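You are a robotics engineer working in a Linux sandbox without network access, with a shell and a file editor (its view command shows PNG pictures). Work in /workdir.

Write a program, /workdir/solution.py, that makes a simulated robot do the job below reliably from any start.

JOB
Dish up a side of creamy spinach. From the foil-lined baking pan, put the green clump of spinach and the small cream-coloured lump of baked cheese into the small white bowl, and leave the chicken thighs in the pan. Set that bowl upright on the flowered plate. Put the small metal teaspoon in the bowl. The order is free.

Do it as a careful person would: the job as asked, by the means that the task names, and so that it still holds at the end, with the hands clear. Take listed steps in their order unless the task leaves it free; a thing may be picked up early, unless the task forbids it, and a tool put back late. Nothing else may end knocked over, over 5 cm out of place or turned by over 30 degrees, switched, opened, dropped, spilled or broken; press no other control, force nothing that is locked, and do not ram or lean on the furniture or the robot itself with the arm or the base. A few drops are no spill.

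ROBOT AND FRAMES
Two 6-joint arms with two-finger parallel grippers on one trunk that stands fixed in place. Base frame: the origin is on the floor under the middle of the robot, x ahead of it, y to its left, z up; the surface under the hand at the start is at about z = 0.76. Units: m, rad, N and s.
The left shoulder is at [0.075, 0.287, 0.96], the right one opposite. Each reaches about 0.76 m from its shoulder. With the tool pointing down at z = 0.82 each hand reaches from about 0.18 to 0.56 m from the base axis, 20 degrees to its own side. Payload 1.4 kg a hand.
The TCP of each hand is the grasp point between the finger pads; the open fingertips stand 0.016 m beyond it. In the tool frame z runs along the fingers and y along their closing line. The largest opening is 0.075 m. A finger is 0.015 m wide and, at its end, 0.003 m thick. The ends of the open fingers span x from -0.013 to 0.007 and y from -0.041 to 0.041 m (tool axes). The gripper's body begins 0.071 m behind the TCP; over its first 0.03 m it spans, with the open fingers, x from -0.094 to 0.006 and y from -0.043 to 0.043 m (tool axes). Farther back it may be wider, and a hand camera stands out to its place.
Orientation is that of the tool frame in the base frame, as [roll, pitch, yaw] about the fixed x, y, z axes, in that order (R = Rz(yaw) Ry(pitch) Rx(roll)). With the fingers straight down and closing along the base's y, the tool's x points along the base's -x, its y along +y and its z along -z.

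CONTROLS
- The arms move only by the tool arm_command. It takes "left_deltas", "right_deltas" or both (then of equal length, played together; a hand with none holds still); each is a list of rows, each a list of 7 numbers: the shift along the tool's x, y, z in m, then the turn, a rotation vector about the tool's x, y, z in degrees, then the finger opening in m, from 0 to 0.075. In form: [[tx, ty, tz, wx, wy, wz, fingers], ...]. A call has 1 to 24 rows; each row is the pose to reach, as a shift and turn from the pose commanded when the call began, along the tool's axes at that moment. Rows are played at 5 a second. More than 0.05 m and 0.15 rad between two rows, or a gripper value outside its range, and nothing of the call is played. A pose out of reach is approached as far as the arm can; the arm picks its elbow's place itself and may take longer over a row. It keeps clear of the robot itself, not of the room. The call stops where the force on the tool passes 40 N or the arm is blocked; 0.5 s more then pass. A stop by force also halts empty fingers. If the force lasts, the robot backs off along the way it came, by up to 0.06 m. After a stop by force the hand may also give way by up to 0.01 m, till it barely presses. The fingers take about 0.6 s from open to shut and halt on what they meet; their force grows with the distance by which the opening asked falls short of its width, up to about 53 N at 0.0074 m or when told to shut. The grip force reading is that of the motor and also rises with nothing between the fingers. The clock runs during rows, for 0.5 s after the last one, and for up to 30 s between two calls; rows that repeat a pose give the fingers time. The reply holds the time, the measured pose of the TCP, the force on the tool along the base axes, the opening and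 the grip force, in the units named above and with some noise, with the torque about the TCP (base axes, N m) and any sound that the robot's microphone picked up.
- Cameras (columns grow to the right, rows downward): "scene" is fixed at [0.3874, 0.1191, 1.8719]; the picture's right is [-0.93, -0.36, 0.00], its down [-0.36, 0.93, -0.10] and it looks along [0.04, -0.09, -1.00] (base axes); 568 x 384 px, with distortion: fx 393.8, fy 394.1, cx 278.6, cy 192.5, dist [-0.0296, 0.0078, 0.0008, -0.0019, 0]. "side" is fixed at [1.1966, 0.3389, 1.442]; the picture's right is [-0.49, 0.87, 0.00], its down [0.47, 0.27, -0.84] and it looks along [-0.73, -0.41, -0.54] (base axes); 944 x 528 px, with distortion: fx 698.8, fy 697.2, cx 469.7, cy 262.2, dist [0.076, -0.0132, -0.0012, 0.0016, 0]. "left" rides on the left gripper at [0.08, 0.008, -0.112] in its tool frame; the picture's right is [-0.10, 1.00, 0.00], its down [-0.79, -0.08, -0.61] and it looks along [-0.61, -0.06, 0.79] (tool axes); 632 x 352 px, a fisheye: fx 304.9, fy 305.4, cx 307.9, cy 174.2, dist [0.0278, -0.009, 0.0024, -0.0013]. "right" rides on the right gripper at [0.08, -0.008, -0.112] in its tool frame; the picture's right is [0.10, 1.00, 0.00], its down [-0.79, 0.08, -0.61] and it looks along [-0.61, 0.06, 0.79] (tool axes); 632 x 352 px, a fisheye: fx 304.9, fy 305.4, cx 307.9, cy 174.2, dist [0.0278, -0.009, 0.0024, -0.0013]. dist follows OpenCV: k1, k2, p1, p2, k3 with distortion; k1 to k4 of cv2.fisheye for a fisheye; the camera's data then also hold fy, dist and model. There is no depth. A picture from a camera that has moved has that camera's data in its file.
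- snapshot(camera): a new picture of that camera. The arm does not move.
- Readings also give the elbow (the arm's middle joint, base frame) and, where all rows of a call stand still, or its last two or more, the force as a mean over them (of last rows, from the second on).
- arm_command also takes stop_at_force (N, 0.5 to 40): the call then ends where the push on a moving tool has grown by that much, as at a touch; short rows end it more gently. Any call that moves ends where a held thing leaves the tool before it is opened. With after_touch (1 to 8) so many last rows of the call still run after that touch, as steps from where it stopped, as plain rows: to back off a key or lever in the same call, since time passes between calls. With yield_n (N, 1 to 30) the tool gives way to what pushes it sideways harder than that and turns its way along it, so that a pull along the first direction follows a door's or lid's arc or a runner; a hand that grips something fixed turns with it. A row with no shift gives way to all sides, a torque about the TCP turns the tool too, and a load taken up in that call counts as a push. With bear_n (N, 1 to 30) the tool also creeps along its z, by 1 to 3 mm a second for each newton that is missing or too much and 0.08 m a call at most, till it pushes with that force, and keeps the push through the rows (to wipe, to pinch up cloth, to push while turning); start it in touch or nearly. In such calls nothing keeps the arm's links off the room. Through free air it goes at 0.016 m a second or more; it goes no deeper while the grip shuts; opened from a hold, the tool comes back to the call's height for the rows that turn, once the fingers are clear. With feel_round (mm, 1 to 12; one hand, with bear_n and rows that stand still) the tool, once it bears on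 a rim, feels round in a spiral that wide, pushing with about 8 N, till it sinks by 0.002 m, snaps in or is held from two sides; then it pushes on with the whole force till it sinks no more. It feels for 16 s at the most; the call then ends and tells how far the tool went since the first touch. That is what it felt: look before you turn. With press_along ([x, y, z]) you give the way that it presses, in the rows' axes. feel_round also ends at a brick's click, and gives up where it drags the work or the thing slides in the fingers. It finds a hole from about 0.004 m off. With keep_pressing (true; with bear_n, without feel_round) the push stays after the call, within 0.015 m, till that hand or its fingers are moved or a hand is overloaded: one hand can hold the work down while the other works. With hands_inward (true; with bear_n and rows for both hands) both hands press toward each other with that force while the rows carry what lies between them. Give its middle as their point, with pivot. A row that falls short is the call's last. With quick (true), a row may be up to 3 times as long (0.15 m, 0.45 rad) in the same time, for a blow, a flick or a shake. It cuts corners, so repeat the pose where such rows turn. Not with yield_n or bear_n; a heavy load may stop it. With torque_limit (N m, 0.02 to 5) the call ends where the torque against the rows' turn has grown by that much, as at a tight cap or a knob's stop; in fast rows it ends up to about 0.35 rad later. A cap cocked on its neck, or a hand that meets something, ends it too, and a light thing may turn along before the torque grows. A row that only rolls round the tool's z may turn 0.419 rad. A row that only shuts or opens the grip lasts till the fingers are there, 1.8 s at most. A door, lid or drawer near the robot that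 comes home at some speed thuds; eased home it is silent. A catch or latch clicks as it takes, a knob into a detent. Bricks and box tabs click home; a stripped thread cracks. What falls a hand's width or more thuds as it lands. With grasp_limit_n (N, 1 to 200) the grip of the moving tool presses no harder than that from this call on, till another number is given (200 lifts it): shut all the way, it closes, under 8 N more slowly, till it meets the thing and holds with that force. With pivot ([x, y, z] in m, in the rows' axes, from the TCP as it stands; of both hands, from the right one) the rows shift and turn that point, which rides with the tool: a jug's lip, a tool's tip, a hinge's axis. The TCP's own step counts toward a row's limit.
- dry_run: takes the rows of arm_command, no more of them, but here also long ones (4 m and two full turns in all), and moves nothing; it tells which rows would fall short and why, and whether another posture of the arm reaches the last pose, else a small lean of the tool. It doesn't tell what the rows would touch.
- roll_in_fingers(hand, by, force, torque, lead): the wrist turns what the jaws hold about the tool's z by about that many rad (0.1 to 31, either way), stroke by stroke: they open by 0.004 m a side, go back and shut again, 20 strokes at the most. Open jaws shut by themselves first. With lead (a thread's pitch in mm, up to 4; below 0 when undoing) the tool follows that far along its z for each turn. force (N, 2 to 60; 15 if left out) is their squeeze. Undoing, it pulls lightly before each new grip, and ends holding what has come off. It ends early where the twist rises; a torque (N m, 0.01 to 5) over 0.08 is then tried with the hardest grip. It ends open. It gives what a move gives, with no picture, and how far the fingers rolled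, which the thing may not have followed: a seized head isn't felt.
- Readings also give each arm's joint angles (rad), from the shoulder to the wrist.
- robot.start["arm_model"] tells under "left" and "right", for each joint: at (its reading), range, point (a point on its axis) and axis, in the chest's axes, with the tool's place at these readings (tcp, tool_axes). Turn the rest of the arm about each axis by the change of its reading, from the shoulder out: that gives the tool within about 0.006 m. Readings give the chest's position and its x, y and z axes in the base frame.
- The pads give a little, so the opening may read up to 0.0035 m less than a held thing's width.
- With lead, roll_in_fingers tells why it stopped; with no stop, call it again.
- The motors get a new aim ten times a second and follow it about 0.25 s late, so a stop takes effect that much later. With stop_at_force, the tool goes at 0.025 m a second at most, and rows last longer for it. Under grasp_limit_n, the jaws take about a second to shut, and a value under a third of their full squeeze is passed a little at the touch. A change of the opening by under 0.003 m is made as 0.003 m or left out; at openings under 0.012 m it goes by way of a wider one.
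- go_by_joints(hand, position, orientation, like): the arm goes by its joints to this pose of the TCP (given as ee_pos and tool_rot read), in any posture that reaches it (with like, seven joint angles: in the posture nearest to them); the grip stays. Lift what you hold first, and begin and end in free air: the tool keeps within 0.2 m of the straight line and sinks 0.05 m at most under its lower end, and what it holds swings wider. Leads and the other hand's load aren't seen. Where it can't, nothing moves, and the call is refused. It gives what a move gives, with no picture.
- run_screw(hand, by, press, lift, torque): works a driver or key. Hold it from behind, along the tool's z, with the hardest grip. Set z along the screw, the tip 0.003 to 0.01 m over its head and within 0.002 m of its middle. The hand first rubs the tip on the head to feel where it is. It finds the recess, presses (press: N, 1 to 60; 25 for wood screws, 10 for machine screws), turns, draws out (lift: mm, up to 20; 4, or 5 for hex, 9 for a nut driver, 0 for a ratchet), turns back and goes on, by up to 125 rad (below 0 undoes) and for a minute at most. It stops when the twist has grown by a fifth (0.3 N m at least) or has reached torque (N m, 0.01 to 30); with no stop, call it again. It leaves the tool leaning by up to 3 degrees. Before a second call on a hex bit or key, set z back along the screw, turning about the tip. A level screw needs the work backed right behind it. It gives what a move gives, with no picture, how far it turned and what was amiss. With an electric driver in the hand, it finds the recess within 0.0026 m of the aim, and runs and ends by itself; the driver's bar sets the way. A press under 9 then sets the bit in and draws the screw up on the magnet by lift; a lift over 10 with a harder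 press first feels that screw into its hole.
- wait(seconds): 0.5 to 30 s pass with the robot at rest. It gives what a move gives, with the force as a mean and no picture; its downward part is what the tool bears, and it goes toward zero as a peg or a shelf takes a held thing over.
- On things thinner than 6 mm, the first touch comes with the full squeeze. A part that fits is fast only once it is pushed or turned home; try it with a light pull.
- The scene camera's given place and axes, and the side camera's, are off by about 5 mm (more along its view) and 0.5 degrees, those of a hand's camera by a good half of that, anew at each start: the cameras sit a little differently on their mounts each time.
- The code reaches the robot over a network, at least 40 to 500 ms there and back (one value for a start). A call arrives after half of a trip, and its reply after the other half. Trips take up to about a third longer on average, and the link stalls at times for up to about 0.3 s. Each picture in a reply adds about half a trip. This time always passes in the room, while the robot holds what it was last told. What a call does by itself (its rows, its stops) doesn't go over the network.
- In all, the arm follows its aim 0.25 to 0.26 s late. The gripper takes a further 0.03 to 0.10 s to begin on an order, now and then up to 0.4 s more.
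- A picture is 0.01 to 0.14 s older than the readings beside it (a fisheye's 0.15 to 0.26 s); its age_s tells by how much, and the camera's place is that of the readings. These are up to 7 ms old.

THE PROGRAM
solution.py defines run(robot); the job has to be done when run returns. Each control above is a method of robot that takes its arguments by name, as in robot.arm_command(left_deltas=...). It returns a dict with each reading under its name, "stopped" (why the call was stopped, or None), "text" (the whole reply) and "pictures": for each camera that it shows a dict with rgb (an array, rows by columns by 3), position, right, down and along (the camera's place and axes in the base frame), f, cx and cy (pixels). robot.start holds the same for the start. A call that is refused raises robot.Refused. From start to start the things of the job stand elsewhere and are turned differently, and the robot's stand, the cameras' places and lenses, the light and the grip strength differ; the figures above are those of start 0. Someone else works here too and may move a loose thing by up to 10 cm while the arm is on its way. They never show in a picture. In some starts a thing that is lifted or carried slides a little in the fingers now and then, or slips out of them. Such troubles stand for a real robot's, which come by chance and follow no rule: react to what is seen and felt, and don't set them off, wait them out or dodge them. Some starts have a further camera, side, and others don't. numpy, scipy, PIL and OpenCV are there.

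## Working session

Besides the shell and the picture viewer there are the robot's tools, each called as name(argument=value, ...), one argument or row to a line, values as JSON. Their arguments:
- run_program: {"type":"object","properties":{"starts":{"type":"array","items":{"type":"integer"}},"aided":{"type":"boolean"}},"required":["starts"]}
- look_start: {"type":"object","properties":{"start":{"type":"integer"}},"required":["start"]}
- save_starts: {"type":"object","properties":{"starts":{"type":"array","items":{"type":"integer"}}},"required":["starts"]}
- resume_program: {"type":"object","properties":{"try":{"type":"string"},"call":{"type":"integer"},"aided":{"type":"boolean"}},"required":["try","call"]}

Start 0 reads:
clock: 0.0
left_ee_pos: [0.259, 0.0886, 1.0196]
left_tool_rot: [-3.142, 0.005, 3.14]
left_force: [0.4, 0.0, -0.4]
left_torque: [-0.01, -0.01, 0.03]
left_grip_width: 0.0751
left_grasp_force: 0.1
left_joint angles: [0.719, 0.201, 0.0, 1.447, 1.491, 1.576, 0.716]
left_elbow: [0.115, 0.252, 1.219]
right_ee_pos: [0.2566, -0.0942, 1.0197]
right_tool_rot: [-3.14, 0.005, -3.138]
right_force: [-0.2, -0.8, 0.4]
right_torque: [-0.01, 0.0, -0.01]
right_grip_width: 0.0751
right_grasp_force: 0.0
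right_joint angles: [0.709, 0.178, 0.0, 1.471, 1.489, 1.574, 0.707]
right_elbow: [0.1108, -0.2561, 1.22]
chest position: [-0.0001, -0.0, 0.96]
chest axes: [[1.0, 0.0, 0.0], [0.0, 1.0, 0.0], [0.0, 0.0, 1.0]]
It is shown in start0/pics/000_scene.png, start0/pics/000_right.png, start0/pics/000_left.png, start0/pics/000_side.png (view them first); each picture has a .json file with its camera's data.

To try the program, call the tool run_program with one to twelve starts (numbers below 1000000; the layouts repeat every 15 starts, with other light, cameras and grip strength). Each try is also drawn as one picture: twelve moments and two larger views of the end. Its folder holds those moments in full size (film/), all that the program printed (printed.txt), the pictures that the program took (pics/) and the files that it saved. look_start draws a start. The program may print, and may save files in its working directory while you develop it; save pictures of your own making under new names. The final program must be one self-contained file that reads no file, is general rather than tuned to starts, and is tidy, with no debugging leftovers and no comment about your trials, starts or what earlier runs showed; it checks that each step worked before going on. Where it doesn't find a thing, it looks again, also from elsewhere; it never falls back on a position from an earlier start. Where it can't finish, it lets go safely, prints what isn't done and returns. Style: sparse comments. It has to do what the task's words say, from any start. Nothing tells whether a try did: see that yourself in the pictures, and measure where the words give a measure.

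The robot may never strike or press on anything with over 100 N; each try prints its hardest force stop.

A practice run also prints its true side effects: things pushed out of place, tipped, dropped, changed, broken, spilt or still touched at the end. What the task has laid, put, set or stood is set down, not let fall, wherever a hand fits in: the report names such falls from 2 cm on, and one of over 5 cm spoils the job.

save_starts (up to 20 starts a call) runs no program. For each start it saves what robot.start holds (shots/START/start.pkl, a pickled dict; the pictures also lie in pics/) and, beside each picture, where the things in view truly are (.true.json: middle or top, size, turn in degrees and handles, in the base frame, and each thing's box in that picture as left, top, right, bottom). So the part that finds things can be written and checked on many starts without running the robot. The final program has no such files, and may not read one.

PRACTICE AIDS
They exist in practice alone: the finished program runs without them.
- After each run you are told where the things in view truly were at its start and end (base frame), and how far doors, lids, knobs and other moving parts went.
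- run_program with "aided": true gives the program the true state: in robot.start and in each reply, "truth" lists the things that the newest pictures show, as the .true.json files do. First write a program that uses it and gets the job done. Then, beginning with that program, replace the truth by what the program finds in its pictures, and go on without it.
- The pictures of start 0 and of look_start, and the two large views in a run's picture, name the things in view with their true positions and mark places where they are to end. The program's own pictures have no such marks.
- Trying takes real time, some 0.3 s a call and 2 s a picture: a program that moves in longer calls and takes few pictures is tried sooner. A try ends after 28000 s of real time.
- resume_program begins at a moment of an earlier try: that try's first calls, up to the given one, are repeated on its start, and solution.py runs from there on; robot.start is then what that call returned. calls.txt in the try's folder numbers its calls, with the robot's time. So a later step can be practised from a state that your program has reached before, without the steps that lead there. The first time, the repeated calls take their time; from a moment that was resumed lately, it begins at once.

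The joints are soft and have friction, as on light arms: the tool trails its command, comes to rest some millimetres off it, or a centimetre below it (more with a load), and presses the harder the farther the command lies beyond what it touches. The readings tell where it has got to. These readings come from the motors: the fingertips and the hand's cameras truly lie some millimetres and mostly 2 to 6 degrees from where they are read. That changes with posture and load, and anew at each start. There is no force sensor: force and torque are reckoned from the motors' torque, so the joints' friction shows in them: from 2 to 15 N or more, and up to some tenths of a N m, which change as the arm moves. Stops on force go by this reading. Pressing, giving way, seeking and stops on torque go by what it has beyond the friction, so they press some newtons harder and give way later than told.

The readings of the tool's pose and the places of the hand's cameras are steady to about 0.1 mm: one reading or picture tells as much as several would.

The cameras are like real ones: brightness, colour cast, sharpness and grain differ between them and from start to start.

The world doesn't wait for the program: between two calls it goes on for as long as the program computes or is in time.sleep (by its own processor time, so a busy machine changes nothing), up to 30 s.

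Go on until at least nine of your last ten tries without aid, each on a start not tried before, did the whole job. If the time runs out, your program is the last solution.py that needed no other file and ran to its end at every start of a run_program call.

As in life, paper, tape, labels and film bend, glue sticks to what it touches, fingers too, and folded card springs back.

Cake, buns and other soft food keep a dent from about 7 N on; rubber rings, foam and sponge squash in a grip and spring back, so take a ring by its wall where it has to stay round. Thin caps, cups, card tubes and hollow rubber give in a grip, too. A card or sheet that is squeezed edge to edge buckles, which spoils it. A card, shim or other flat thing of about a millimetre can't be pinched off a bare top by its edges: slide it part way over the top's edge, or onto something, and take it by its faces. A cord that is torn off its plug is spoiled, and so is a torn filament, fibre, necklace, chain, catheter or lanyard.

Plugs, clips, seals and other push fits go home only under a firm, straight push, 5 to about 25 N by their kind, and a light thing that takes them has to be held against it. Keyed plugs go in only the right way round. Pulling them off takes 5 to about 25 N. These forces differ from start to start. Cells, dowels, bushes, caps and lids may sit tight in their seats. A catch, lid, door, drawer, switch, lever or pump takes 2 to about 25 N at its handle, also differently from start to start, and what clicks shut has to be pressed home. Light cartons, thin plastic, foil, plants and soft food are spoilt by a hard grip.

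```bash
cd /workdir; ls -laR . | head -60; cat start0/pics/*.json; nproc; free -g; python3 -V; pip list 2>/dev/null
```

```text
.:
total 16
drwxr-xr-x  4 agent agent 4096 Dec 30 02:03 .
drwxr-xr-x 22 root  root  4096 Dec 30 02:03 ..
drwxr-xr-x  2 agent agent 4096 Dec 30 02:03 pics
drwxr-xr-x  3 agent agent 4096 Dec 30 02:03 start0

./pics:
total 8
drwxr-xr-x 2 agent agent 4096 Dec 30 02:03 .
drwxr-xr-x 4 agent agent 4096 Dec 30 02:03 ..

./start0:
total 12
drwxr-xr-x 3 agent agent 4096 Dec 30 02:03 .
drwxr-xr-x 4 agent agent 4096 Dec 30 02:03 ..
drwxr-xr-x 2 agent agent 4096 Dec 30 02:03 pics

./start0/pics:
total 1732
drwxr-xr-x 2 agent agent   4096 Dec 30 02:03 .
drwxr-xr-x 3 agent agent   4096 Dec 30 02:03 ..
-rw-r--r-- 1 agent agent    275 Jan  1  1970 000_left.json
-rw-r--r-- 1 agent agent 375408 Jan  1  1970 000_left.png
-rw-r--r-- 1 agent agent    276 Jan  1  1970 000_right.json
-rw-r--r-- 1 agent agent 359996 Jan  1  1970 000_right.png
-rw-r--r-- 1 agent agent    278 Jan  1  1970 000_scene.json
-rw-r--r-- 1 agent agent 325230 Jan  1  1970 000_scene.png
-rw-r--r-- 1 agent agent    274 Jan  1  1970 000_side.json
-rw-r--r-- 1 agent agent 681364 Jan  1  1970 000_side.png
{"position": [0.1789, 0.0968, 1.1297], "right": [0.0988, 0.9951, 0.0012], "down": [0.7844, -0.0786, 0.6152], "along": [0.6123, -0.0598, -0.7883], "f": 304.9, "cx": 307.9, "cy": 174.2, "fy": 305.4, "dist": [0.0278, -0.009, 0.0024, -0.0013], "model": "fisheye", "age_s": 0.182}{"position": [0.1765, -0.1023, 1.1306], "right": [-0.1022, 0.9948, -0.0011], "down": [0.7846, 0.0812, 0.6145], "along": [0.6114, 0.0619, -0.7888], "f": 304.9, "cx": 307.9, "cy": 174.2, "fy": 305.4, "dist": [0.0278, -0.009, 0.0024, -0.0013], "model": "fisheye", "age_s": 0.162}{"position": [0.3874, 0.1191, 1.8719], "right": [-0.9313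, -0.3642, 0.0], "down": [-0.3625, 0.9268, -0.0983], "along": [0.0358, -0.0915, -0.9952], "f": 393.8, "cx": 278.6, "cy": 192.5, "fy": 394.1, "dist": [-0.0296, 0.0078, 0.0008, -0.0019, 0], "model": "radial", "age_s": 0.043}{"position": [1.1966, 0.3389, 1.442], "right": [-0.4944, 0.8692, 0.0], "down": [0.4724, 0.2687, -0.8394], "along": [-0.7296, -0.415, -0.5435], "f": 698.8, "cx": 469.7, "cy": 262.2, "fy": 697.2, "dist": [0.076, -0.0132, -0.0012, 0.0016, 0], "model": "radial", "age_s": 0.041}2
               total        used        free      shared  buff/cache   available
Mem:               3           0           3           0           0           3
Swap:              0           0           0
Python 3.13.15
```

View /workdir/start0/pics/000_scene.png

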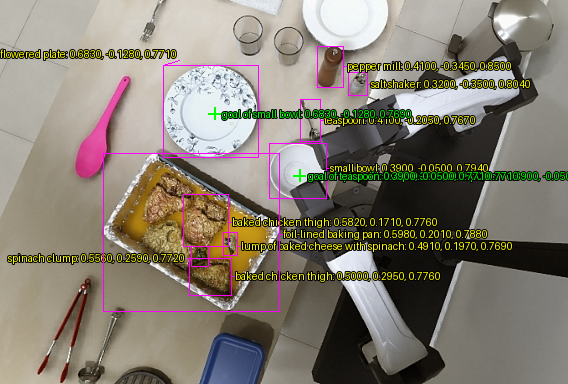

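View /workdir/start0/pics/000_right.png

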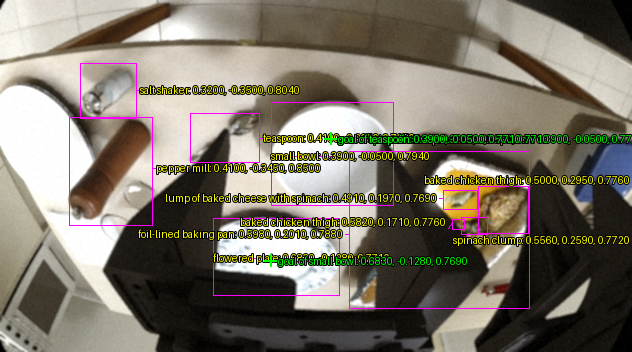

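View /workdir/start0/pics/000_left.png

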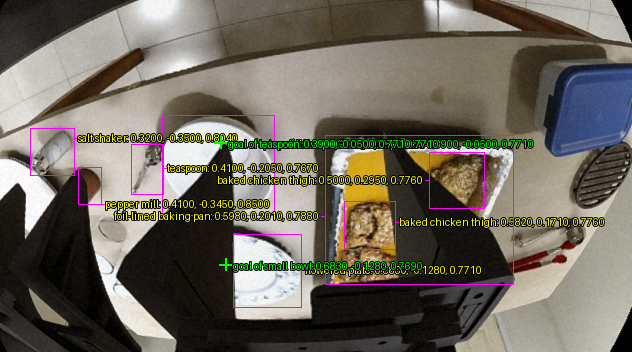

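View /workdir/start0/pics/000_side.png

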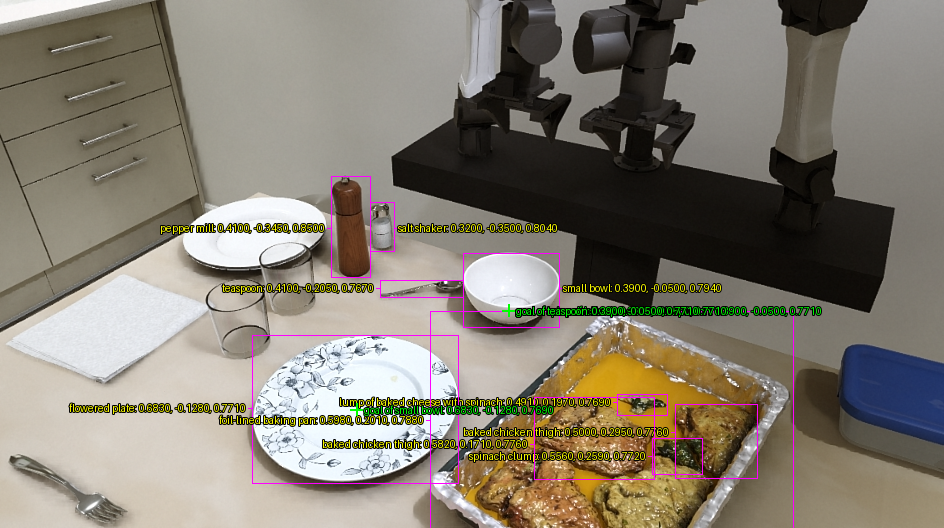

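save_starts(
  starts=[0,1,2,3,4,5,6,7,8,9,10,11,12,13,14,15,16,17,18,19],
)

```text
shots/0: start.pkl, pics/000_scene.true.json, pics/000_right.true.json, pics/000_left.true.json, pics/000_side.true.json
shots/1: start.pkl, pics/000_scene.true.json, pics/000_right.true.json, pics/000_left.true.json, pics/000_side.true.json
shots/2: start.pkl, pics/000_scene.true.json, pics/000_right.true.json, pics/000_left.true.json, pics/000_side.true.json
shots/3: start.pkl, pics/000_scene.true.json, pics/000_right.true.json, pics/000_left.true.json, pics/000_side.true.json
shots/4: start.pkl, pics/000_scene.true.json, pics/000_right.true.json, pics/000_left.true.json, pics/000_side.true.json
shots/5: start.pkl, pics/000_scene.true.json, pics/000_right.true.json, pics/000_left.true.json, pics/000_side.true.json
shots/6: start.pkl, pics/000_scene.true.json, pics/000_right.true.json, pics/000_left.true.json, pics/000_side.true.json
shots/7: start.pkl, pics/000_scene.true.json, pics/000_right.true.json, pics/000_left.true.json, pics/000_side.true.json
shots/8: start.pkl, pics/000_scene.true.json, pics/000_right.true.json, pics/000_left.true.json, pics/000_side.true.json
shots/9: start.pkl, pics/000_scene.true.json, pics/000_right.true.json, pics/000_left.true.json, pics/000_side.true.json
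shots/10: start.pkl, pics/000_scene.true.json, pics/000_right.true.json, pics/000_left.true.json, pics/000_side.true.json
shots/11: start.pkl, pics/000_scene.true.json, pics/000_right.true.json, pics/000_left.true.json, pics/000_side.true.json
shots/12: start.pkl, pics/000_scene.true.json, pics/000_right.true.json, pics/000_left.true.json, pics/000_side.true.json
shots/13: start.pkl, pics/000_scene.true.json, pics/000_right.true.json, pics/000_left.true.json, pics/000_side.true.json
shots/14: start.pkl, pics/000_scene.true.json, pics/000_right.true.json, pics/000_left.true.json, pics/000_side.true.json
shots/15: start.pkl, pics/000_scene.true.json, pics/000_right.true.json, pics/000_left.true.json, pics/000_side.true.json
shots/16: start.pkl, pics/000_scene.true.json, pics/000_right.true.json, pics/000_left.true.json, pics/000_side.true.json
shots/17: start.pkl, pics/000_scene.true.json, pics/000_right.true.json, pics/000_left.true.json, pics/000_side.true.json
shots/18: start.pkl, pics/000_scene.true.json, pics/000_right.true.json, pics/000_left.true.json, pics/000_side.true.json
shots/19: start.pkl, pics/000_scene.true.json, pics/000_right.true.json, pics/000_left.true.json, pics/000_side.true.json
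```

```bash
cd /workdir; ls shots/0 shots/0/pics; cat shots/0/pics/000_scene.true.json; echo; cat shots/0/pics/000_side.true.json; python3 -c "
import pickle
s=pickle.load(open('shots/0/start.pkl','rb'))
for k,v in s.items():
    if k=='pictures':
        for c,p in v.items(): print(c,{a:(b if a!='rgb' else b.shape) for a,b in p.items()})
    else: print(k,repr(v))
"; python3 -c "
import numpy,scipy,cv2,PIL; print(numpy.__version__,scipy.__version__,cv2.__version__,PIL.__version__)"; python3 -c "import matplotlib" ; python3 -c "import torch"; python3 -c "import sklearn"; which gcc g++ cc
```

```text
shots/0:
pics
start.pkl

shots/0/pics:
000_left.json
000_left.png
000_left.true.json
000_right.json
000_right.png
000_right.true.json
000_scene.json
000_scene.png
000_scene.true.json
000_side.json
000_side.png
000_side.true.json
{"time_s": 0.0, "things": [{"name": "lump of baked cheese with spinach", "centre": [0.491, 0.197, 0.769], "corners": [[0.472, 0.209, 0.768], [0.494, 0.168, 0.77], [0.512, 0.197, 0.768], [0.475, 0.221, 0.768]], "top_z": 0.777, "box": [223, 232, 237, 255]}, {"name": "small bowl", "centre": [0.39, -0.05, 0.794], "size": [0.15, 0.148, 0.068], "yaw": 90.0, "tilt": 0, "foot_top_z": [0.76, 0.828], "box": [269, 143, 326, 198]}, {"name": "spinach clump", "centre": [0.556, 0.259, 0.772], "corners": [[0.535, 0.26, 0.773], [0.547, 0.235, 0.773], [0.565, 0.238, 0.768], [0.561, 0.289, 0.769]], "top_z": 0.785, "box": [191, 246, 208, 266]}, {"name": "flowered plate", "centre": [0.683, -0.128, 0.771], "size": [0.268, 0.268, 0.023], "yaw": 10.0, "tilt": 0, "foot_top_z": [0.76, 0.783], "box": [163, 65, 258, 157]}, {"name": "teaspoon", "centre": [0.41, -0.205, 0.767], "size": [0.14, 0.029, 0.014], "yaw": 129.0, "tilt": 0, "foot_top_z": [0.76, 0.774], "handles": [[0.422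, -0.22, 0.767]], "box": [300, 99, 320, 141]}, {"name": "salt shaker", "centre": [0.32, -0.35, 0.804], "size": [0.042, 0.042, 0.088], "yaw": 90.0, "tilt": 0, "foot_top_z": [0.76, 0.848], "box": [348, 72, 367, 95]}, {"name": "pepper mill", "centre": [0.41, -0.345, 0.85], "size": [0.056, 0.056, 0.18], "yaw": 90.0, "tilt": 0, "foot_top_z": [0.76, 0.94], "box": [317, 46, 343, 87]}, {"name": "baked chicken thigh", "centre": [0.5, 0.295, 0.776], "corners": [[0.462, 0.27, 0.777], [0.534, 0.267, 0.772], [0.561, 0.314, 0.771], [0.452, 0.328, 0.769]], "top_z": 0.793, "box": [189, 258, 231, 295]}, {"name": "baked chicken thigh", "centre": [0.582, 0.171, 0.776], "corners": [[0.531, 0.123, 0.772], [0.627, 0.108, 0.772], [0.627, 0.209, 0.772], [0.547, 0.225, 0.772]], "top_z": 0.796, "box": [183, 194, 228, 246]}, {"name": "foil-lined baking pan", "centre": [0.598, 0.201, 0.788], "size": [0.406, 0.26, 0.056], "yaw": -10.0, "tilt": 0, "foot_top_z": [0.76, 0.816], "box": [103, 153, 279, 311]}]}
{"time_s": 0.0, "things": [{"name": "lump of baked cheese with spinach", "centre": [0.491, 0.197, 0.769], "corners": [[0.472, 0.209, 0.768], [0.494, 0.168, 0.77], [0.512, 0.197, 0.768], [0.475, 0.221, 0.768]], "top_z": 0.777, "box": [617, 394, 667, 415]}, {"name": "small bowl", "centre": [0.39, -0.05, 0.794], "size": [0.15, 0.148, 0.068], "yaw": 90.0, "tilt": 0, "foot_top_z": [0.76, 0.828], "box": [463, 253, 559, 327]}, {"name": "spinach clump", "centre": [0.556, 0.259, 0.772], "corners": [[0.535, 0.26, 0.773], [0.547, 0.235, 0.773], [0.565, 0.238, 0.768], [0.561, 0.289, 0.769]], "top_z": 0.785, "box": [652, 438, 702, 474]}, {"name": "flowered plate", "centre": [0.683, -0.128, 0.771], "size": [0.268, 0.268, 0.023], "yaw": 10.0, "tilt": 0, "foot_top_z": [0.76, 0.783], "box": [252, 335, 458, 483]}, {"name":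 "teaspoon", "centre": [0.41, -0.205, 0.767], "size": [0.14, 0.029, 0.014], "yaw": 129.0, "tilt": 0, "foot_top_z": [0.76, 0.774], "handles": [[0.422, -0.22, 0.767]], "box": [380, 280, 463, 297]}, {"name": "salt shaker", "centre": [0.32, -0.35, 0.804], "size": [0.042, 0.042, 0.088], "yaw": 90.0, "tilt": 0, "foot_top_z": [0.76, 0.848], "box": [370, 202, 394, 251]}, {"name": "pepper mill", "centre": [0.41, -0.345, 0.85], "size": [0.056, 0.056, 0.18], "yaw": 90.0, "tilt": 0, "foot_top_z": [0.76, 0.94], "box": [331, 176, 370, 277]}, {"name": "baked chicken thigh", "centre": [0.5, 0.295, 0.776], "corners": [[0.462, 0.27, 0.777], [0.534, 0.267, 0.772], [0.561, 0.314, 0.771], [0.452, 0.328, 0.769]], "top_z": 0.793, "box": [675, 404, 757, 478]}, {"name": "baked chicken thigh", "centre": [0.582, 0.171, 0.776], "corners": [[0.531, 0.123, 0.772], [0.627, 0.108, 0.772], [0.627, 0.209, 0.772], [0.547, 0.225, 0.772]], "top_z": 0.796, "box": [534, 397, 654, 479]}, {"name": "foil-lined baking pan", "centre": [0.598, 0.201, 0.788], "size": [0.406, 0.26, 0.056], "yaw": -10.0, "tilt": 0, "foot_top_z": [0.76, 0.816], "box": [430, 311, 793, 532]}]}stopped None
text 'clock: 0.0\nleft_ee_pos: [0.259, 0.0886, 1.0196]\nleft_tool_rot: [-3.142, 0.005, 3.14]\nleft_force: [0.4, 0.0, -0.4]\nleft_torque: [-0.01, -0.01, 0.03]\nleft_grip_width: 0.0751\nleft_grasp_force: 0.1\nleft_joint angles: [0.719, 0.201, 0.0, 1.447, 1.491, 1.576, 0.716]\nleft_elbow: [0.115, 0.252, 1.219]\nright_ee_pos: [0.2566, -0.0942, 1.0197]\nright_tool_rot: [-3.14, 0.005, -3.138]\nright_force: [-0.2, -0.8, 0.4]\nright_torque: [-0.01, 0.0, -0.01]\nright_grip_width: 0.0751\nright_grasp_force: 0.0\nright_joint angles: [0.709, 0.178, 0.0, 1.471, 1.489, 1.574, 0.707]\nright_elbow: [0.1108, -0.2561, 1.22]\nchest position: [-0.0001, -0.0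, 0.96]\nchest axes: [[1.0, 0.0, 0.0], [0.0, 1.0, 0.0], [0.0, 0.0, 1.0]]'
clock 0.0
left_ee_pos [0.259, 0.0886, 1.0196]
left_tool_rot [-3.142, 0.005, 3.14]
left_force [0.4, 0.0, -0.4]
left_torque [-0.01, -0.01, 0.03]
left_grip_width 0.0751
left_grasp_force 0.1
left_joint angles [0.719, 0.201, 0.0, 1.447, 1.491, 1.576, 0.716]
left_elbow [0.115, 0.252, 1.219]
right_ee_pos [0.2566, -0.0942, 1.0197]
right_tool_rot [-3.14, 0.005, -3.138]
right_force [-0.2, -0.8, 0.4]
right_torque [-0.01, 0.0, -0.01]
right_grip_width 0.0751
right_grasp_force 0.0
right_joint angles [0.709, 0.178, 0.0, 1.471, 1.489, 1.574, 0.707]
right_elbow [0.1108, -0.2561, 1.22]
chest position [-0.0001, -0.0, 0.96]
chest axes [[1.0, 0.0, 0.0], [0.0, 1.0, 0.0], [0.0, 0.0, 1.0]]
scene {'position': array([0.3874, 0.1191, 1.8719]), 'right': array([-0.9313, -0.3642,  0.    ]), 'down': array([-0.3625,  0.9268, -0.0983]), 'along': array([ 0.0358, -0.0915, -0.9952]), 'f': 393.8, 'cx': 278.6, 'cy': 192.5, 'fy': 394.1, 'dist': array([-0.0296,  0.0078,  0.0008, -0.0019,  0.    ]), 'model': 'radial', 'age_s': 0.043, 'rgb': (384, 568, 3)}
right {'position': array([ 0.1765, -0.1023,  1.1306]), 'right': array([-0.1022,  0.9948, -0.0011]), 'down': array([0.7846, 0.0812, 0.6145]), 'along': array([ 0.6114,  0.0619, -0.7888]), 'f': 304.9, 'cx': 307.9, 'cy': 174.2, 'fy': 305.4, 'dist': array([ 0.0278, -0.009 ,  0.0024, -0.0013]), 'model': 'fisheye', 'age_s': 0.162, 'rgb': (352, 632, 3)}
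left {'position': array([0.1789, 0.0968, 1.1297]), 'right': array([0.0988, 0.9951, 0.0012]), 'down': array([ 0.7844, -0.0786,  0.6152]), 'along': array([ 0.6123, -0.0598, -0.7883]), 'f': 304.9, 'cx': 307.9, 'cy': 174.2, 'fy': 305.4, 'dist': array([ 0.0278, -0.009 ,  0.0024, -0.0013]), 'model': 'fisheye', 'age_s': 0.182, 'rgb': (352, 632, 3)}
side {'position': array([1.1966, 0.3389, 1.442 ]), 'right': array([-0.4944,  0.8692,  0.    ]), 'down': array([ 0.4724,  0.2687, -0.8394]), 'along': array([-0.7296, -0.415 , -0.5435]), 'f': 698.8, 'cx': 469.7, 'cy': 262.2, 'fy': 697.2, 'dist': array([ 0.076 , -0.0132, -0.0012,  0.0016,  0.    ]), 'model': 'radial', 'age_s': 0.041, 'rgb': (528, 944, 3)}
arm_model {'left': {'at': [0.71855, 0.20019, 0.0, 1.44618, 1.49121, 1.57516, 0.71611], 'range': [[-2.58309, 3.01942], [-1.53589, 2.05949], [0.0, 0.0], [0.03491, 3.05433], [-1.53589, 1.53589], [0.03491, 3.10669], [-2.05949, 2.05949]], 'point': [[0.06, 0.3, -0.0409], [0.075, 0.2868, 0.0], [0.075, 0.2868, 0.0], [0.1146, 0.2523, 0.2587], [0.3019, 0.0885, 0.3001], [0.3318, 0.0623, 0.2262], [0.3023, 0.0883, 0.1908]], 'axis': [[0.0, 0.0, -1.0], [0.6583, 0.7527, 0.0], [0.0, 0.0, 0.0], [0.6583, 0.7527, 0.0], [0.6583, 0.7527, 0.0], [0.7527, -0.6583, 0.004], [-0.0059, -0.0007, 1.0]], 'slides': [False, False, False, False, False, False, False], 'tcp': [0.2591, 0.0885, 0.0595], 'tool_axes': [[-1.0, 0.0024, -0.0059], [0.0024, 1.0, 0.0007], [0.0059, 0.0007, -1.0]]}, 'right': {'at': [0.70948, 0.17837, 0.0, 1.47201, 1.48842, 1.57464, 0.70616], 'range': [[-2.58309, 3.01942], [-1.53589, 2.05949], [0.0, 0.0], [0.03491, 3.05433], [-1.53589, 1.53589], [0.03491, 3.10669], [-2.05949, 2.05949]], 'point': [[0.06, -0.3, -0.0409], [0.0752, -0.287, 0.0], [0.0752, -0.287, 0.0], [0.1107, -0.2564, 0.2598], [0.2996, -0.0942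, 0.3002], [0.3298, -0.0684, 0.2263], [0.3, -0.0942, 0.1909]], 'axis': [[0.0, 0.0, 1.0], [-0.6514, 0.7587, 0.0], [0.0, 0.0, 0.0], [-0.6514, 0.7587, 0.0], [-0.6514, 0.7587, 0.0], [-0.7587, -0.6514, -0.0028], [0.0046, -0.001, -1.0]], 'slides': [False, False, False, False, False, False, False], 'tcp': [0.2566, -0.0944, 0.0597], 'tool_axes': [[-1.0, -0.0032, -0.0046], [-0.0032, 1.0, -0.001], [0.0046, -0.001, -1.0]]}}
2.3.5 1.16.1 4.12.0 12.3.0Traceback (most recent call last):
  File "<string>", line 1, in <module>
    import matplotlib
ModuleNotFoundError: No module named 'matplotlib'
Traceback (most recent call last):
  File "<string>", line 1, in <module>
    import torch
ModuleNotFoundError: No module named 'torch'
Traceback (most recent call last):
  File "<string>", line 1, in <module>
    import sklearn
ModuleNotFoundError: No module named 'sklearn'
which: no gcc in (/usr/local/sbin:/usr/local/bin:/usr/sbin:/usr/bin:/sbin:/bin)
which: no g++ in (/usr/local/sbin:/usr/local/bin:/usr/sbin:/usr/bin:/sbin:/bin)
which: no cc in (/usr/local/sbin:/usr/local/bin:/usr/sbin:/usr/bin:/sbin:/bin)
```

```bash
cd /workdir; mkdir -p tmp; cat > tmp/mont.py <<'E'
import pickle,cv2,numpy as np,json,sys
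ims=[]
for s in range(20):
    st=pickle.load(open(f'shots/{s}/start.pkl','rb'))
    p=st['pictures']['scene']
    im=p['rgb'][...,::-1].copy()
    print(s,list(st['pictures']),im.shape,p['position'],p['along'],p['f'],st['pictures']['left']['rgb'].shape,st['pictures']['left']['f'],st['left_ee_pos'],st['right_ee_pos'], st['chest position'])
    im=cv2.resize(im,(568,384))
    cv2.putText(im,str(s),(5,25),0,0.9,(0,0,255),2)
    ims.append(im)
for k in range(0,20,9):
    a=ims[k:k+9]
    while len(a)<9:a.append(np.zeros_like(ims[0]))
    cv2.imwrite(f'tmp/m{k}.png',np.vstack([np.hstack(a[i:i+3]) for i in (0,3,6)]))
for s in range(20):
    T=json.load(open(f'shots/{s}/pics/000_scene.true.json'))['things']
    print(s,' | '.join(f"{t['name'][:12]} {t['centre']} {t.get('yaw','')}" for t in sorted(T,key=lambda t:t['name']) if 'chick' not in t['name']))
E
python3 tmp/mont.py
```

```text
0 ['scene', 'right', 'left', 'side'] (384, 568, 3) [0.3874 0.1191 1.8719] [ 0.0358 -0.0915 -0.9952] 393.8 (352, 632, 3) 304.9 [0.259, 0.0886, 1.0196] [0.2566, -0.0942, 1.0197] [-0.0001, -0.0, 0.96]
1 ['scene', 'right', 'left', 'side'] (384, 568, 3) [0.6103 0.2824 1.78  ] [-0.2164 -0.3228 -0.9214] 406.3 (352, 632, 3) 304.9 [0.2647, 0.0625, 1.0206] [0.2973, -0.1497, 1.0197] [0.0002, -0.0, 0.9599]
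2 ['scene', 'right', 'left', 'side'] (384, 568, 3) [0.6666 0.1094 1.8799] [-0.3029 -0.1678 -0.9381] 419.2 (352, 632, 3) 304.9 [0.2608, 0.0838, 1.0194] [0.2998, -0.1443, 1.0196] [0.0001, -0.0, 0.9599]
3 ['scene', 'right', 'left', 'side'] (384, 568, 3) [ 0.4098 -0.0876  1.8712] [ 0.0848  0.0784 -0.9933] 463.1 (352, 632, 3) 304.9 [0.2589, 0.0839, 1.0195] [0.2499, -0.1093, 1.0201] [0.0001, -0.0, 0.96]
4 ['scene', 'right', 'left', 'side'] (384, 568, 3) [ 0.6576 -0.1748  1.874 ] [-0.1111  0.1663 -0.9798] 364.9 (352, 632, 3) 304.9 [0.2928, 0.1531, 1.019] [0.3006, -0.152, 1.0225] [0.0001, -0.0001, 0.9599]
5 ['scene', 'right', 'left', 'side'] (384, 568, 3) [0.6108 0.1382 1.8359] [-0.1548 -0.1655 -0.974 ] 412.9 (352, 632, 3) 304.9 [0.2531, 0.0999, 1.019] [0.2509, -0.1065, 1.0202] [0.0001, -0.0001, 0.9599]
6 ['scene', 'right', 'left', 'side'] (384, 568, 3) [ 0.3367 -0.3353  1.77  ] [ 0.1664  0.3634 -0.9166] 383.3 (352, 632, 3) 304.9 [0.2502, 0.1084, 1.0192] [0.2514, -0.1083, 1.0193] [0.0001, 0.0, 0.96]
7 ['scene', 'right', 'left', 'side'] (384, 568, 3) [ 0.4513 -0.0085  1.9043] [ 0.0387  0.0042 -0.9992] 400.1 (352, 632, 3) 304.9 [0.2519, 0.1046, 1.0198] [0.2525, -0.1069, 1.019] [0.0001, -0.0002, 0.96]
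8 ['scene', 'right', 'left', 'side'] (384, 568, 3) [ 0.6639 -0.0427  1.8185] [-0.1845  0.0752 -0.98  ] 376.4 (352, 632, 3) 304.9 [0.25, 0.1068, 1.0195] [0.2504, -0.1069, 1.0192] [0.0, 0.0, 0.96]
9 ['scene', 'right', 'left', 'side'] (384, 568, 3) [0.1813 0.2938 2.1646] [ 0.2249 -0.21   -0.9515] 502.9 (352, 632, 3) 304.9 [0.2777, 0.1842, 1.0191] [0.2536, -0.1033, 1.0199] [-0.0001, 0.0001, 0.9599]
10 ['scene', 'right', 'left', 'side'] (384, 568, 3) [0.4509 0.1823 1.8497] [-0.058  -0.1604 -0.9853] 350.8 (352, 632, 3) 304.9 [0.2912, 0.1633, 1.0196] [0.3013, -0.1448, 1.019] [-0.0, 0.0001, 0.9599]
11 ['scene', 'right', 'left', 'side'] (384, 568, 3) [0.6728 0.313  2.1827] [-0.1196 -0.249  -0.9611] 502.9 (352, 632, 3) 304.9 [0.256, 0.097, 1.0192] [0.3001, -0.1402, 1.019] [0.0, -0.0001, 0.9601]
12 ['scene', 'right', 'left', 'side'] (384, 568, 3) [0.6517 0.1882 1.8279] [-0.2073 -0.193  -0.9591] 399.2 (352, 632, 3) 304.9 [0.3012, 0.1395, 1.02] [0.255, -0.0974, 1.0194] [-0.0, 0.0, 0.96]
13 ['scene', 'right', 'left', 'side'] (384, 568, 3) [ 0.4406 -0.1954  1.8423] [ 0.0731  0.2644 -0.9616] 406.9 (352, 632, 3) 304.9 [0.2869, 0.1729, 1.0191] [0.2632, -0.0688, 1.0197] [0.0001, 0.0001, 0.96]
14 ['scene', 'right', 'left', 'side'] (384, 568, 3) [ 0.3948 -0.15    1.8671] [ 0.1486  0.1684 -0.9745] 464.8 (352, 632, 3) 304.9 [0.3027, 0.1402, 1.0197] [0.2487, -0.1133, 1.0184] [-0.0, -0.0, 0.96]
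15 ['scene', 'right', 'left', 'side'] (384, 568, 3) [0.7739 0.1643 1.824 ] [-0.3492 -0.2287 -0.9087] 463.4 (352, 632, 3) 304.9 [0.2999, 0.1488, 1.0193] [0.2968, -0.1498, 1.0195] [-0.0, -0.0001, 0.9602]
16 ['scene', 'right', 'left', 'side'] (384, 568, 3) [0.4764 0.1431 1.8348] [-0.0593 -0.1413 -0.9882] 414.0 (352, 632, 3) 304.9 [0.265, 0.0614, 1.0203] [0.2974, -0.1581, 1.0224] [-0.0, 0.0, 0.9601]
17 ['scene', 'right', 'left', 'side'] (384, 568, 3) [0.6048 0.2363 1.8658] [-0.1906 -0.2899 -0.9379] 444.9 (352, 632, 3) 304.9 [0.2566, 0.0899, 1.0196] [0.3037, -0.1362, 1.0192] [0.0001, -0.0, 0.9599]
18 ['scene', 'right', 'left', 'side'] (384, 568, 3) [ 0.64   -0.0259  1.8741] [-0.1257  0.0615 -0.9902] 334.3 (352, 632, 3) 304.9 [0.2973, 0.1513, 1.0194] [0.2522, -0.107, 1.0195] [-0.0001, 0.0, 0.9601]
19 ['scene', 'right', 'left', 'side'] (384, 568, 3) [0.4921 0.1142 1.8947] [-0.1007 -0.1198 -0.9877] 363.5 (352, 632, 3) 304.9 [0.2903, 0.1604, 1.0189] [0.2539, -0.1021, 1.0192] [0.0001, -0.0, 0.96]
0 flowered pla [0.683, -0.128, 0.771] 10.0 | foil-lined b [0.598, 0.201, 0.788] -10.0 | lump of bake [0.491, 0.197, 0.769]  | pepper mill [0.41, -0.345, 0.85] 90.0 | salt shaker [0.32, -0.35, 0.804] 90.0 | small bowl [0.39, -0.05, 0.794] 90.0 | spinach clum [0.556, 0.259, 0.772]  | teaspoon [0.41, -0.205, 0.767] 129.0
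1 flowered pla [0.619, -0.103, 0.771] 90.0 | foil-lined b [0.598, 0.202, 0.788] -10.0 | lump of bake [0.491, 0.197, 0.769]  | pepper mill [0.41, -0.345, 0.85] 90.0 | salt shaker [0.32, -0.35, 0.804] 90.0 | small bowl [0.348, -0.139, 0.794] 90.0 | spinach clum [0.556, 0.259, 0.772]  | teaspoon [0.39, -0.259, 0.767] -9.0 | tumbler [0.54, -0.37, 0.806] 90.0
2 flowered pla [0.712, -0.114, 0.771] -88.0 | foil-lined b [0.548, 0.201, 0.788] -10.0 | lump of bake [0.441, 0.197, 0.769]  | pepper mill [0.36, -0.345, 0.85] 90.0 | salt shaker [0.27, -0.35, 0.804] 90.0 | small bowl [0.293, -0.096, 0.794] -171.0 | spinach clum [0.506, 0.259, 0.772]  | teaspoon [0.333, -0.259, 0.767] 10.0 | tumbler [0.49, -0.37, 0.806] 90.0 | tumbler [0.605, -0.36, 0.806] 90.0
3 flowered pla [0.717, -0.129, 0.771] 7.0 | foil-lined b [0.598, 0.201, 0.788] -10.0 | lump of bake [0.491, 0.197, 0.769]  | pepper mill [0.41, -0.345, 0.85] 90.0 | salt shaker [0.32, -0.35, 0.804] 90.0 | small bowl [0.466, -0.053, 0.794] -177.0 | spinach clum [0.556, 0.259, 0.772]  | teaspoon [0.464, -0.209, 0.767] 128.0 | tumbler [0.54, -0.37, 0.806] 90.0
4 flowered pla [0.716, -0.138, 0.771] 96.0 | foil-lined b [0.648, 0.202, 0.788] -10.0 | lid [0.41, 0.51, 0.821] 94.0 | lump of bake [0.541, 0.197, 0.769]  | pepper mill [0.46, -0.345, 0.85] 90.0 | salt shaker [0.37, -0.35, 0.804] 90.0 | small bowl [0.44, -0.05, 0.794] 90.0 | spinach clum [0.606, 0.26, 0.772]  | teaspoon [0.362, -0.213, 0.767] 65.0 | tumbler [0.59, -0.37, 0.806] 90.0
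5 flowered pla [0.669, -0.103, 0.771] 90.0 | lump of bake [0.541, 0.197, 0.769]  | pepper mill [0.46, -0.345, 0.85] 90.0 | salt shaker [0.37, -0.35, 0.804] 90.0 | small bowl [0.409, -0.083, 0.794] 59.0 | spinach clum [0.606, 0.259, 0.772]  | teaspoon [0.48, -0.22, 0.767] -180.0
6 flowered pla [0.669, -0.103, 0.771] 90.0 | lump of bake [0.541, 0.197, 0.769]  | pepper mill [0.46, -0.345, 0.85] 90.0 | salt shaker [0.37, -0.35, 0.804] 90.0 | small bowl [0.44, -0.05, 0.794] 90.0 | spinach clum [0.606, 0.26, 0.772]  | teaspoon [0.393, -0.233, 0.767] 71.0
7 flowered pla [0.769, -0.17, 0.771] -175.0 | food box [0.41, 0.46, 0.791] 94.0 | lid [0.41, 0.46, 0.821] 94.0 | lump of bake [0.541, 0.147, 0.769]  | pepper mill [0.46, -0.395, 0.85] 90.0 | salt shaker [0.37, -0.4, 0.804] 90.0 | small bowl [0.44, -0.1, 0.794] 90.0 | spinach clum [0.606, 0.21, 0.772]  | teaspoon [0.428, -0.229, 0.767] 157.0
8 flowered pla [0.669, -0.053, 0.771] 90.0 | lump of bake [0.541, 0.247, 0.769]  | pepper mill [0.46, -0.295, 0.85] 90.0 | salt shaker [0.37, -0.3, 0.804] 90.0 | small bowl [0.44, -0.014, 0.794] -97.0 | spinach clum [0.606, 0.309, 0.772]  | teaspoon [0.38, -0.192, 0.767] -43.0
9 flowered pla [0.659, -0.117, 0.771] 0.0 | foil-lined b [0.598, 0.251, 0.788] -10.0 | food box [0.36, 0.56, 0.791] 94.0 | lid [0.36, 0.56, 0.821] 94.0 | lump of bake [0.491, 0.247, 0.769]  | pepper mill [0.41, -0.295, 0.85] 90.0 | salt shaker [0.32, -0.3, 0.804] 90.0 | small bowl [0.39, 0.0, 0.794] 90.0 | spinach clum [0.556, 0.309, 0.772]  | teaspoon [0.395, -0.133, 0.767] -25.0 | tumbler [0.54, -0.32, 0.806] 90.0
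10 flowered pla [0.703, -0.07, 0.771] 88.0 | foil-lined b [0.648, 0.252, 0.788] -10.0 | lump of bake [0.541, 0.247, 0.769]  | pepper mill [0.46, -0.295, 0.85] 90.0 | salt shaker [0.37, -0.3, 0.804] 90.0 | small bowl [0.408, -0.042, 0.794] 176.0 | spinach clum [0.605, 0.31, 0.772]  | teaspoon [0.421, -0.203, 0.767] -29.0 | tumbler [0.59, -0.32, 0.806] 90.0
11 flowered pla [0.738, -0.113, 0.771] 2.0 | lump of bake [0.541, 0.197, 0.769]  | pepper mill [0.46, -0.345, 0.85] 90.0 | salt shaker [0.37, -0.35, 0.804] 90.0 | small bowl [0.383, -0.085, 0.794] 178.0 | spinach clum [0.606, 0.26, 0.772]  | teaspoon [0.446, -0.268, 0.767] -9.0 | tumbler [0.59, -0.37, 0.806] 90.0
12 flowered pla [0.669, -0.053, 0.771] 90.0 | foil-lined b [0.648, 0.251, 0.788] -10.0 | lump of bake [0.541, 0.247, 0.769]  | pepper mill [0.46, -0.295, 0.85] 90.0 | salt shaker [0.37, -0.3, 0.804] 90.0 | small bowl [0.401, -0.044, 0.794] -80.0 | spinach clum [0.606, 0.309, 0.772]  | teaspoon [0.414, -0.181, 0.767] 178.0
13 flowered pla [0.705, -0.073, 0.771] -97.0 | foil-lined b [0.648, 0.251, 0.788] -10.0 | lid [0.41, 0.56, 0.821] 94.0 | lump of bake [0.541, 0.247, 0.769]  | pepper mill [0.46, -0.295, 0.85] 90.0 | salt shaker [0.37, -0.3, 0.804] 90.0 | small bowl [0.44, 0.0, 0.794] 90.0 | spinach clum [0.606, 0.309, 0.772]  | teaspoon [0.403, -0.171, 0.767] 47.0
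14 flowered pla [0.73, -0.158, 0.771] 177.0 | foil-lined b [0.648, 0.202, 0.788] -10.0 | lid [0.41, 0.51, 0.821] 94.0 | lump of bake [0.541, 0.197, 0.769]  | pepper mill [0.46, -0.345, 0.85] 90.0 | salt shaker [0.37, -0.35, 0.804] 90.0 | small bowl [0.44, -0.05, 0.794] 90.0 | spinach clum [0.606, 0.26, 0.772]  | teaspoon [0.424, -0.212, 0.767] 63.0
15 flowered pla [0.683, -0.128, 0.771] 10.0 | foil-lined b [0.598, 0.202, 0.788] -10.0 | food box [0.36, 0.51, 0.791] 94.0 | lid [0.36, 0.51, 0.821] 94.0 | lump of bake [0.491, 0.197, 0.769]  | pepper mill [0.41, -0.345, 0.85] 90.0 | salt shaker [0.32, -0.35, 0.804] 90.0 | small bowl [0.39, -0.05, 0.794] 90.0 | spinach clum [0.556, 0.259, 0.772]  | teaspoon [0.41, -0.205, 0.767] 129.0 | tumbler [0.54, -0.37, 0.806] 90.0
16 flowered pla [0.619, -0.103, 0.771] 90.0 | foil-lined b [0.598, 0.202, 0.788] -10.0 | lump of bake [0.491, 0.197, 0.769]  | pepper mill [0.41, -0.345, 0.85] 90.0 | salt shaker [0.32, -0.35, 0.804] 90.0 | small bowl [0.348, -0.139, 0.794] 90.0 | spinach clum [0.556, 0.259, 0.772]  | teaspoon [0.39, -0.259, 0.767] -9.0 | tumbler [0.54, -0.37, 0.806] 90.0
17 flowered pla [0.712, -0.114, 0.771] -88.0 | foil-lined b [0.548, 0.201, 0.788] -10.0 | lump of bake [0.441, 0.197, 0.769]  | pepper mill [0.36, -0.345, 0.85] 90.0 | salt shaker [0.27, -0.35, 0.804] 90.0 | small bowl [0.293, -0.096, 0.794] -171.0 | spinach clum [0.506, 0.259, 0.772]  | teaspoon [0.333, -0.259, 0.767] 10.0 | tumbler [0.49, -0.37, 0.806] 90.0 | tumbler [0.605, -0.36, 0.806] 90.0
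18 flowered pla [0.717, -0.129, 0.771] 7.0 | foil-lined b [0.598, 0.201, 0.788] -10.0 | food box [0.36, 0.51, 0.791] 94.0 | lid [0.36, 0.51, 0.821] 94.0 | lump of bake [0.491, 0.197, 0.769]  | pepper mill [0.41, -0.345, 0.85] 90.0 | salt shaker [0.32, -0.35, 0.804] 90.0 | small bowl [0.466, -0.053, 0.794] -177.0 | spinach clum [0.556, 0.259, 0.772]  | teaspoon [0.464, -0.209, 0.767] 128.0 | tumbler [0.54, -0.37, 0.806] 90.0
19 flowered pla [0.716, -0.138, 0.771] 96.0 | foil-lined b [0.648, 0.202, 0.788] -10.0 | food box [0.41, 0.51, 0.791] 94.0 | lid [0.41, 0.51, 0.821] 94.0 | lump of bake [0.541, 0.197, 0.769]  | pepper mill [0.46, -0.345, 0.85] 90.0 | salt shaker [0.37, -0.35, 0.804] 90.0 | small bowl [0.44, -0.05, 0.794] 90.0 | spinach clum [0.606, 0.26, 0.772]  | teaspoon [0.362, -0.213, 0.767] 65.0
```

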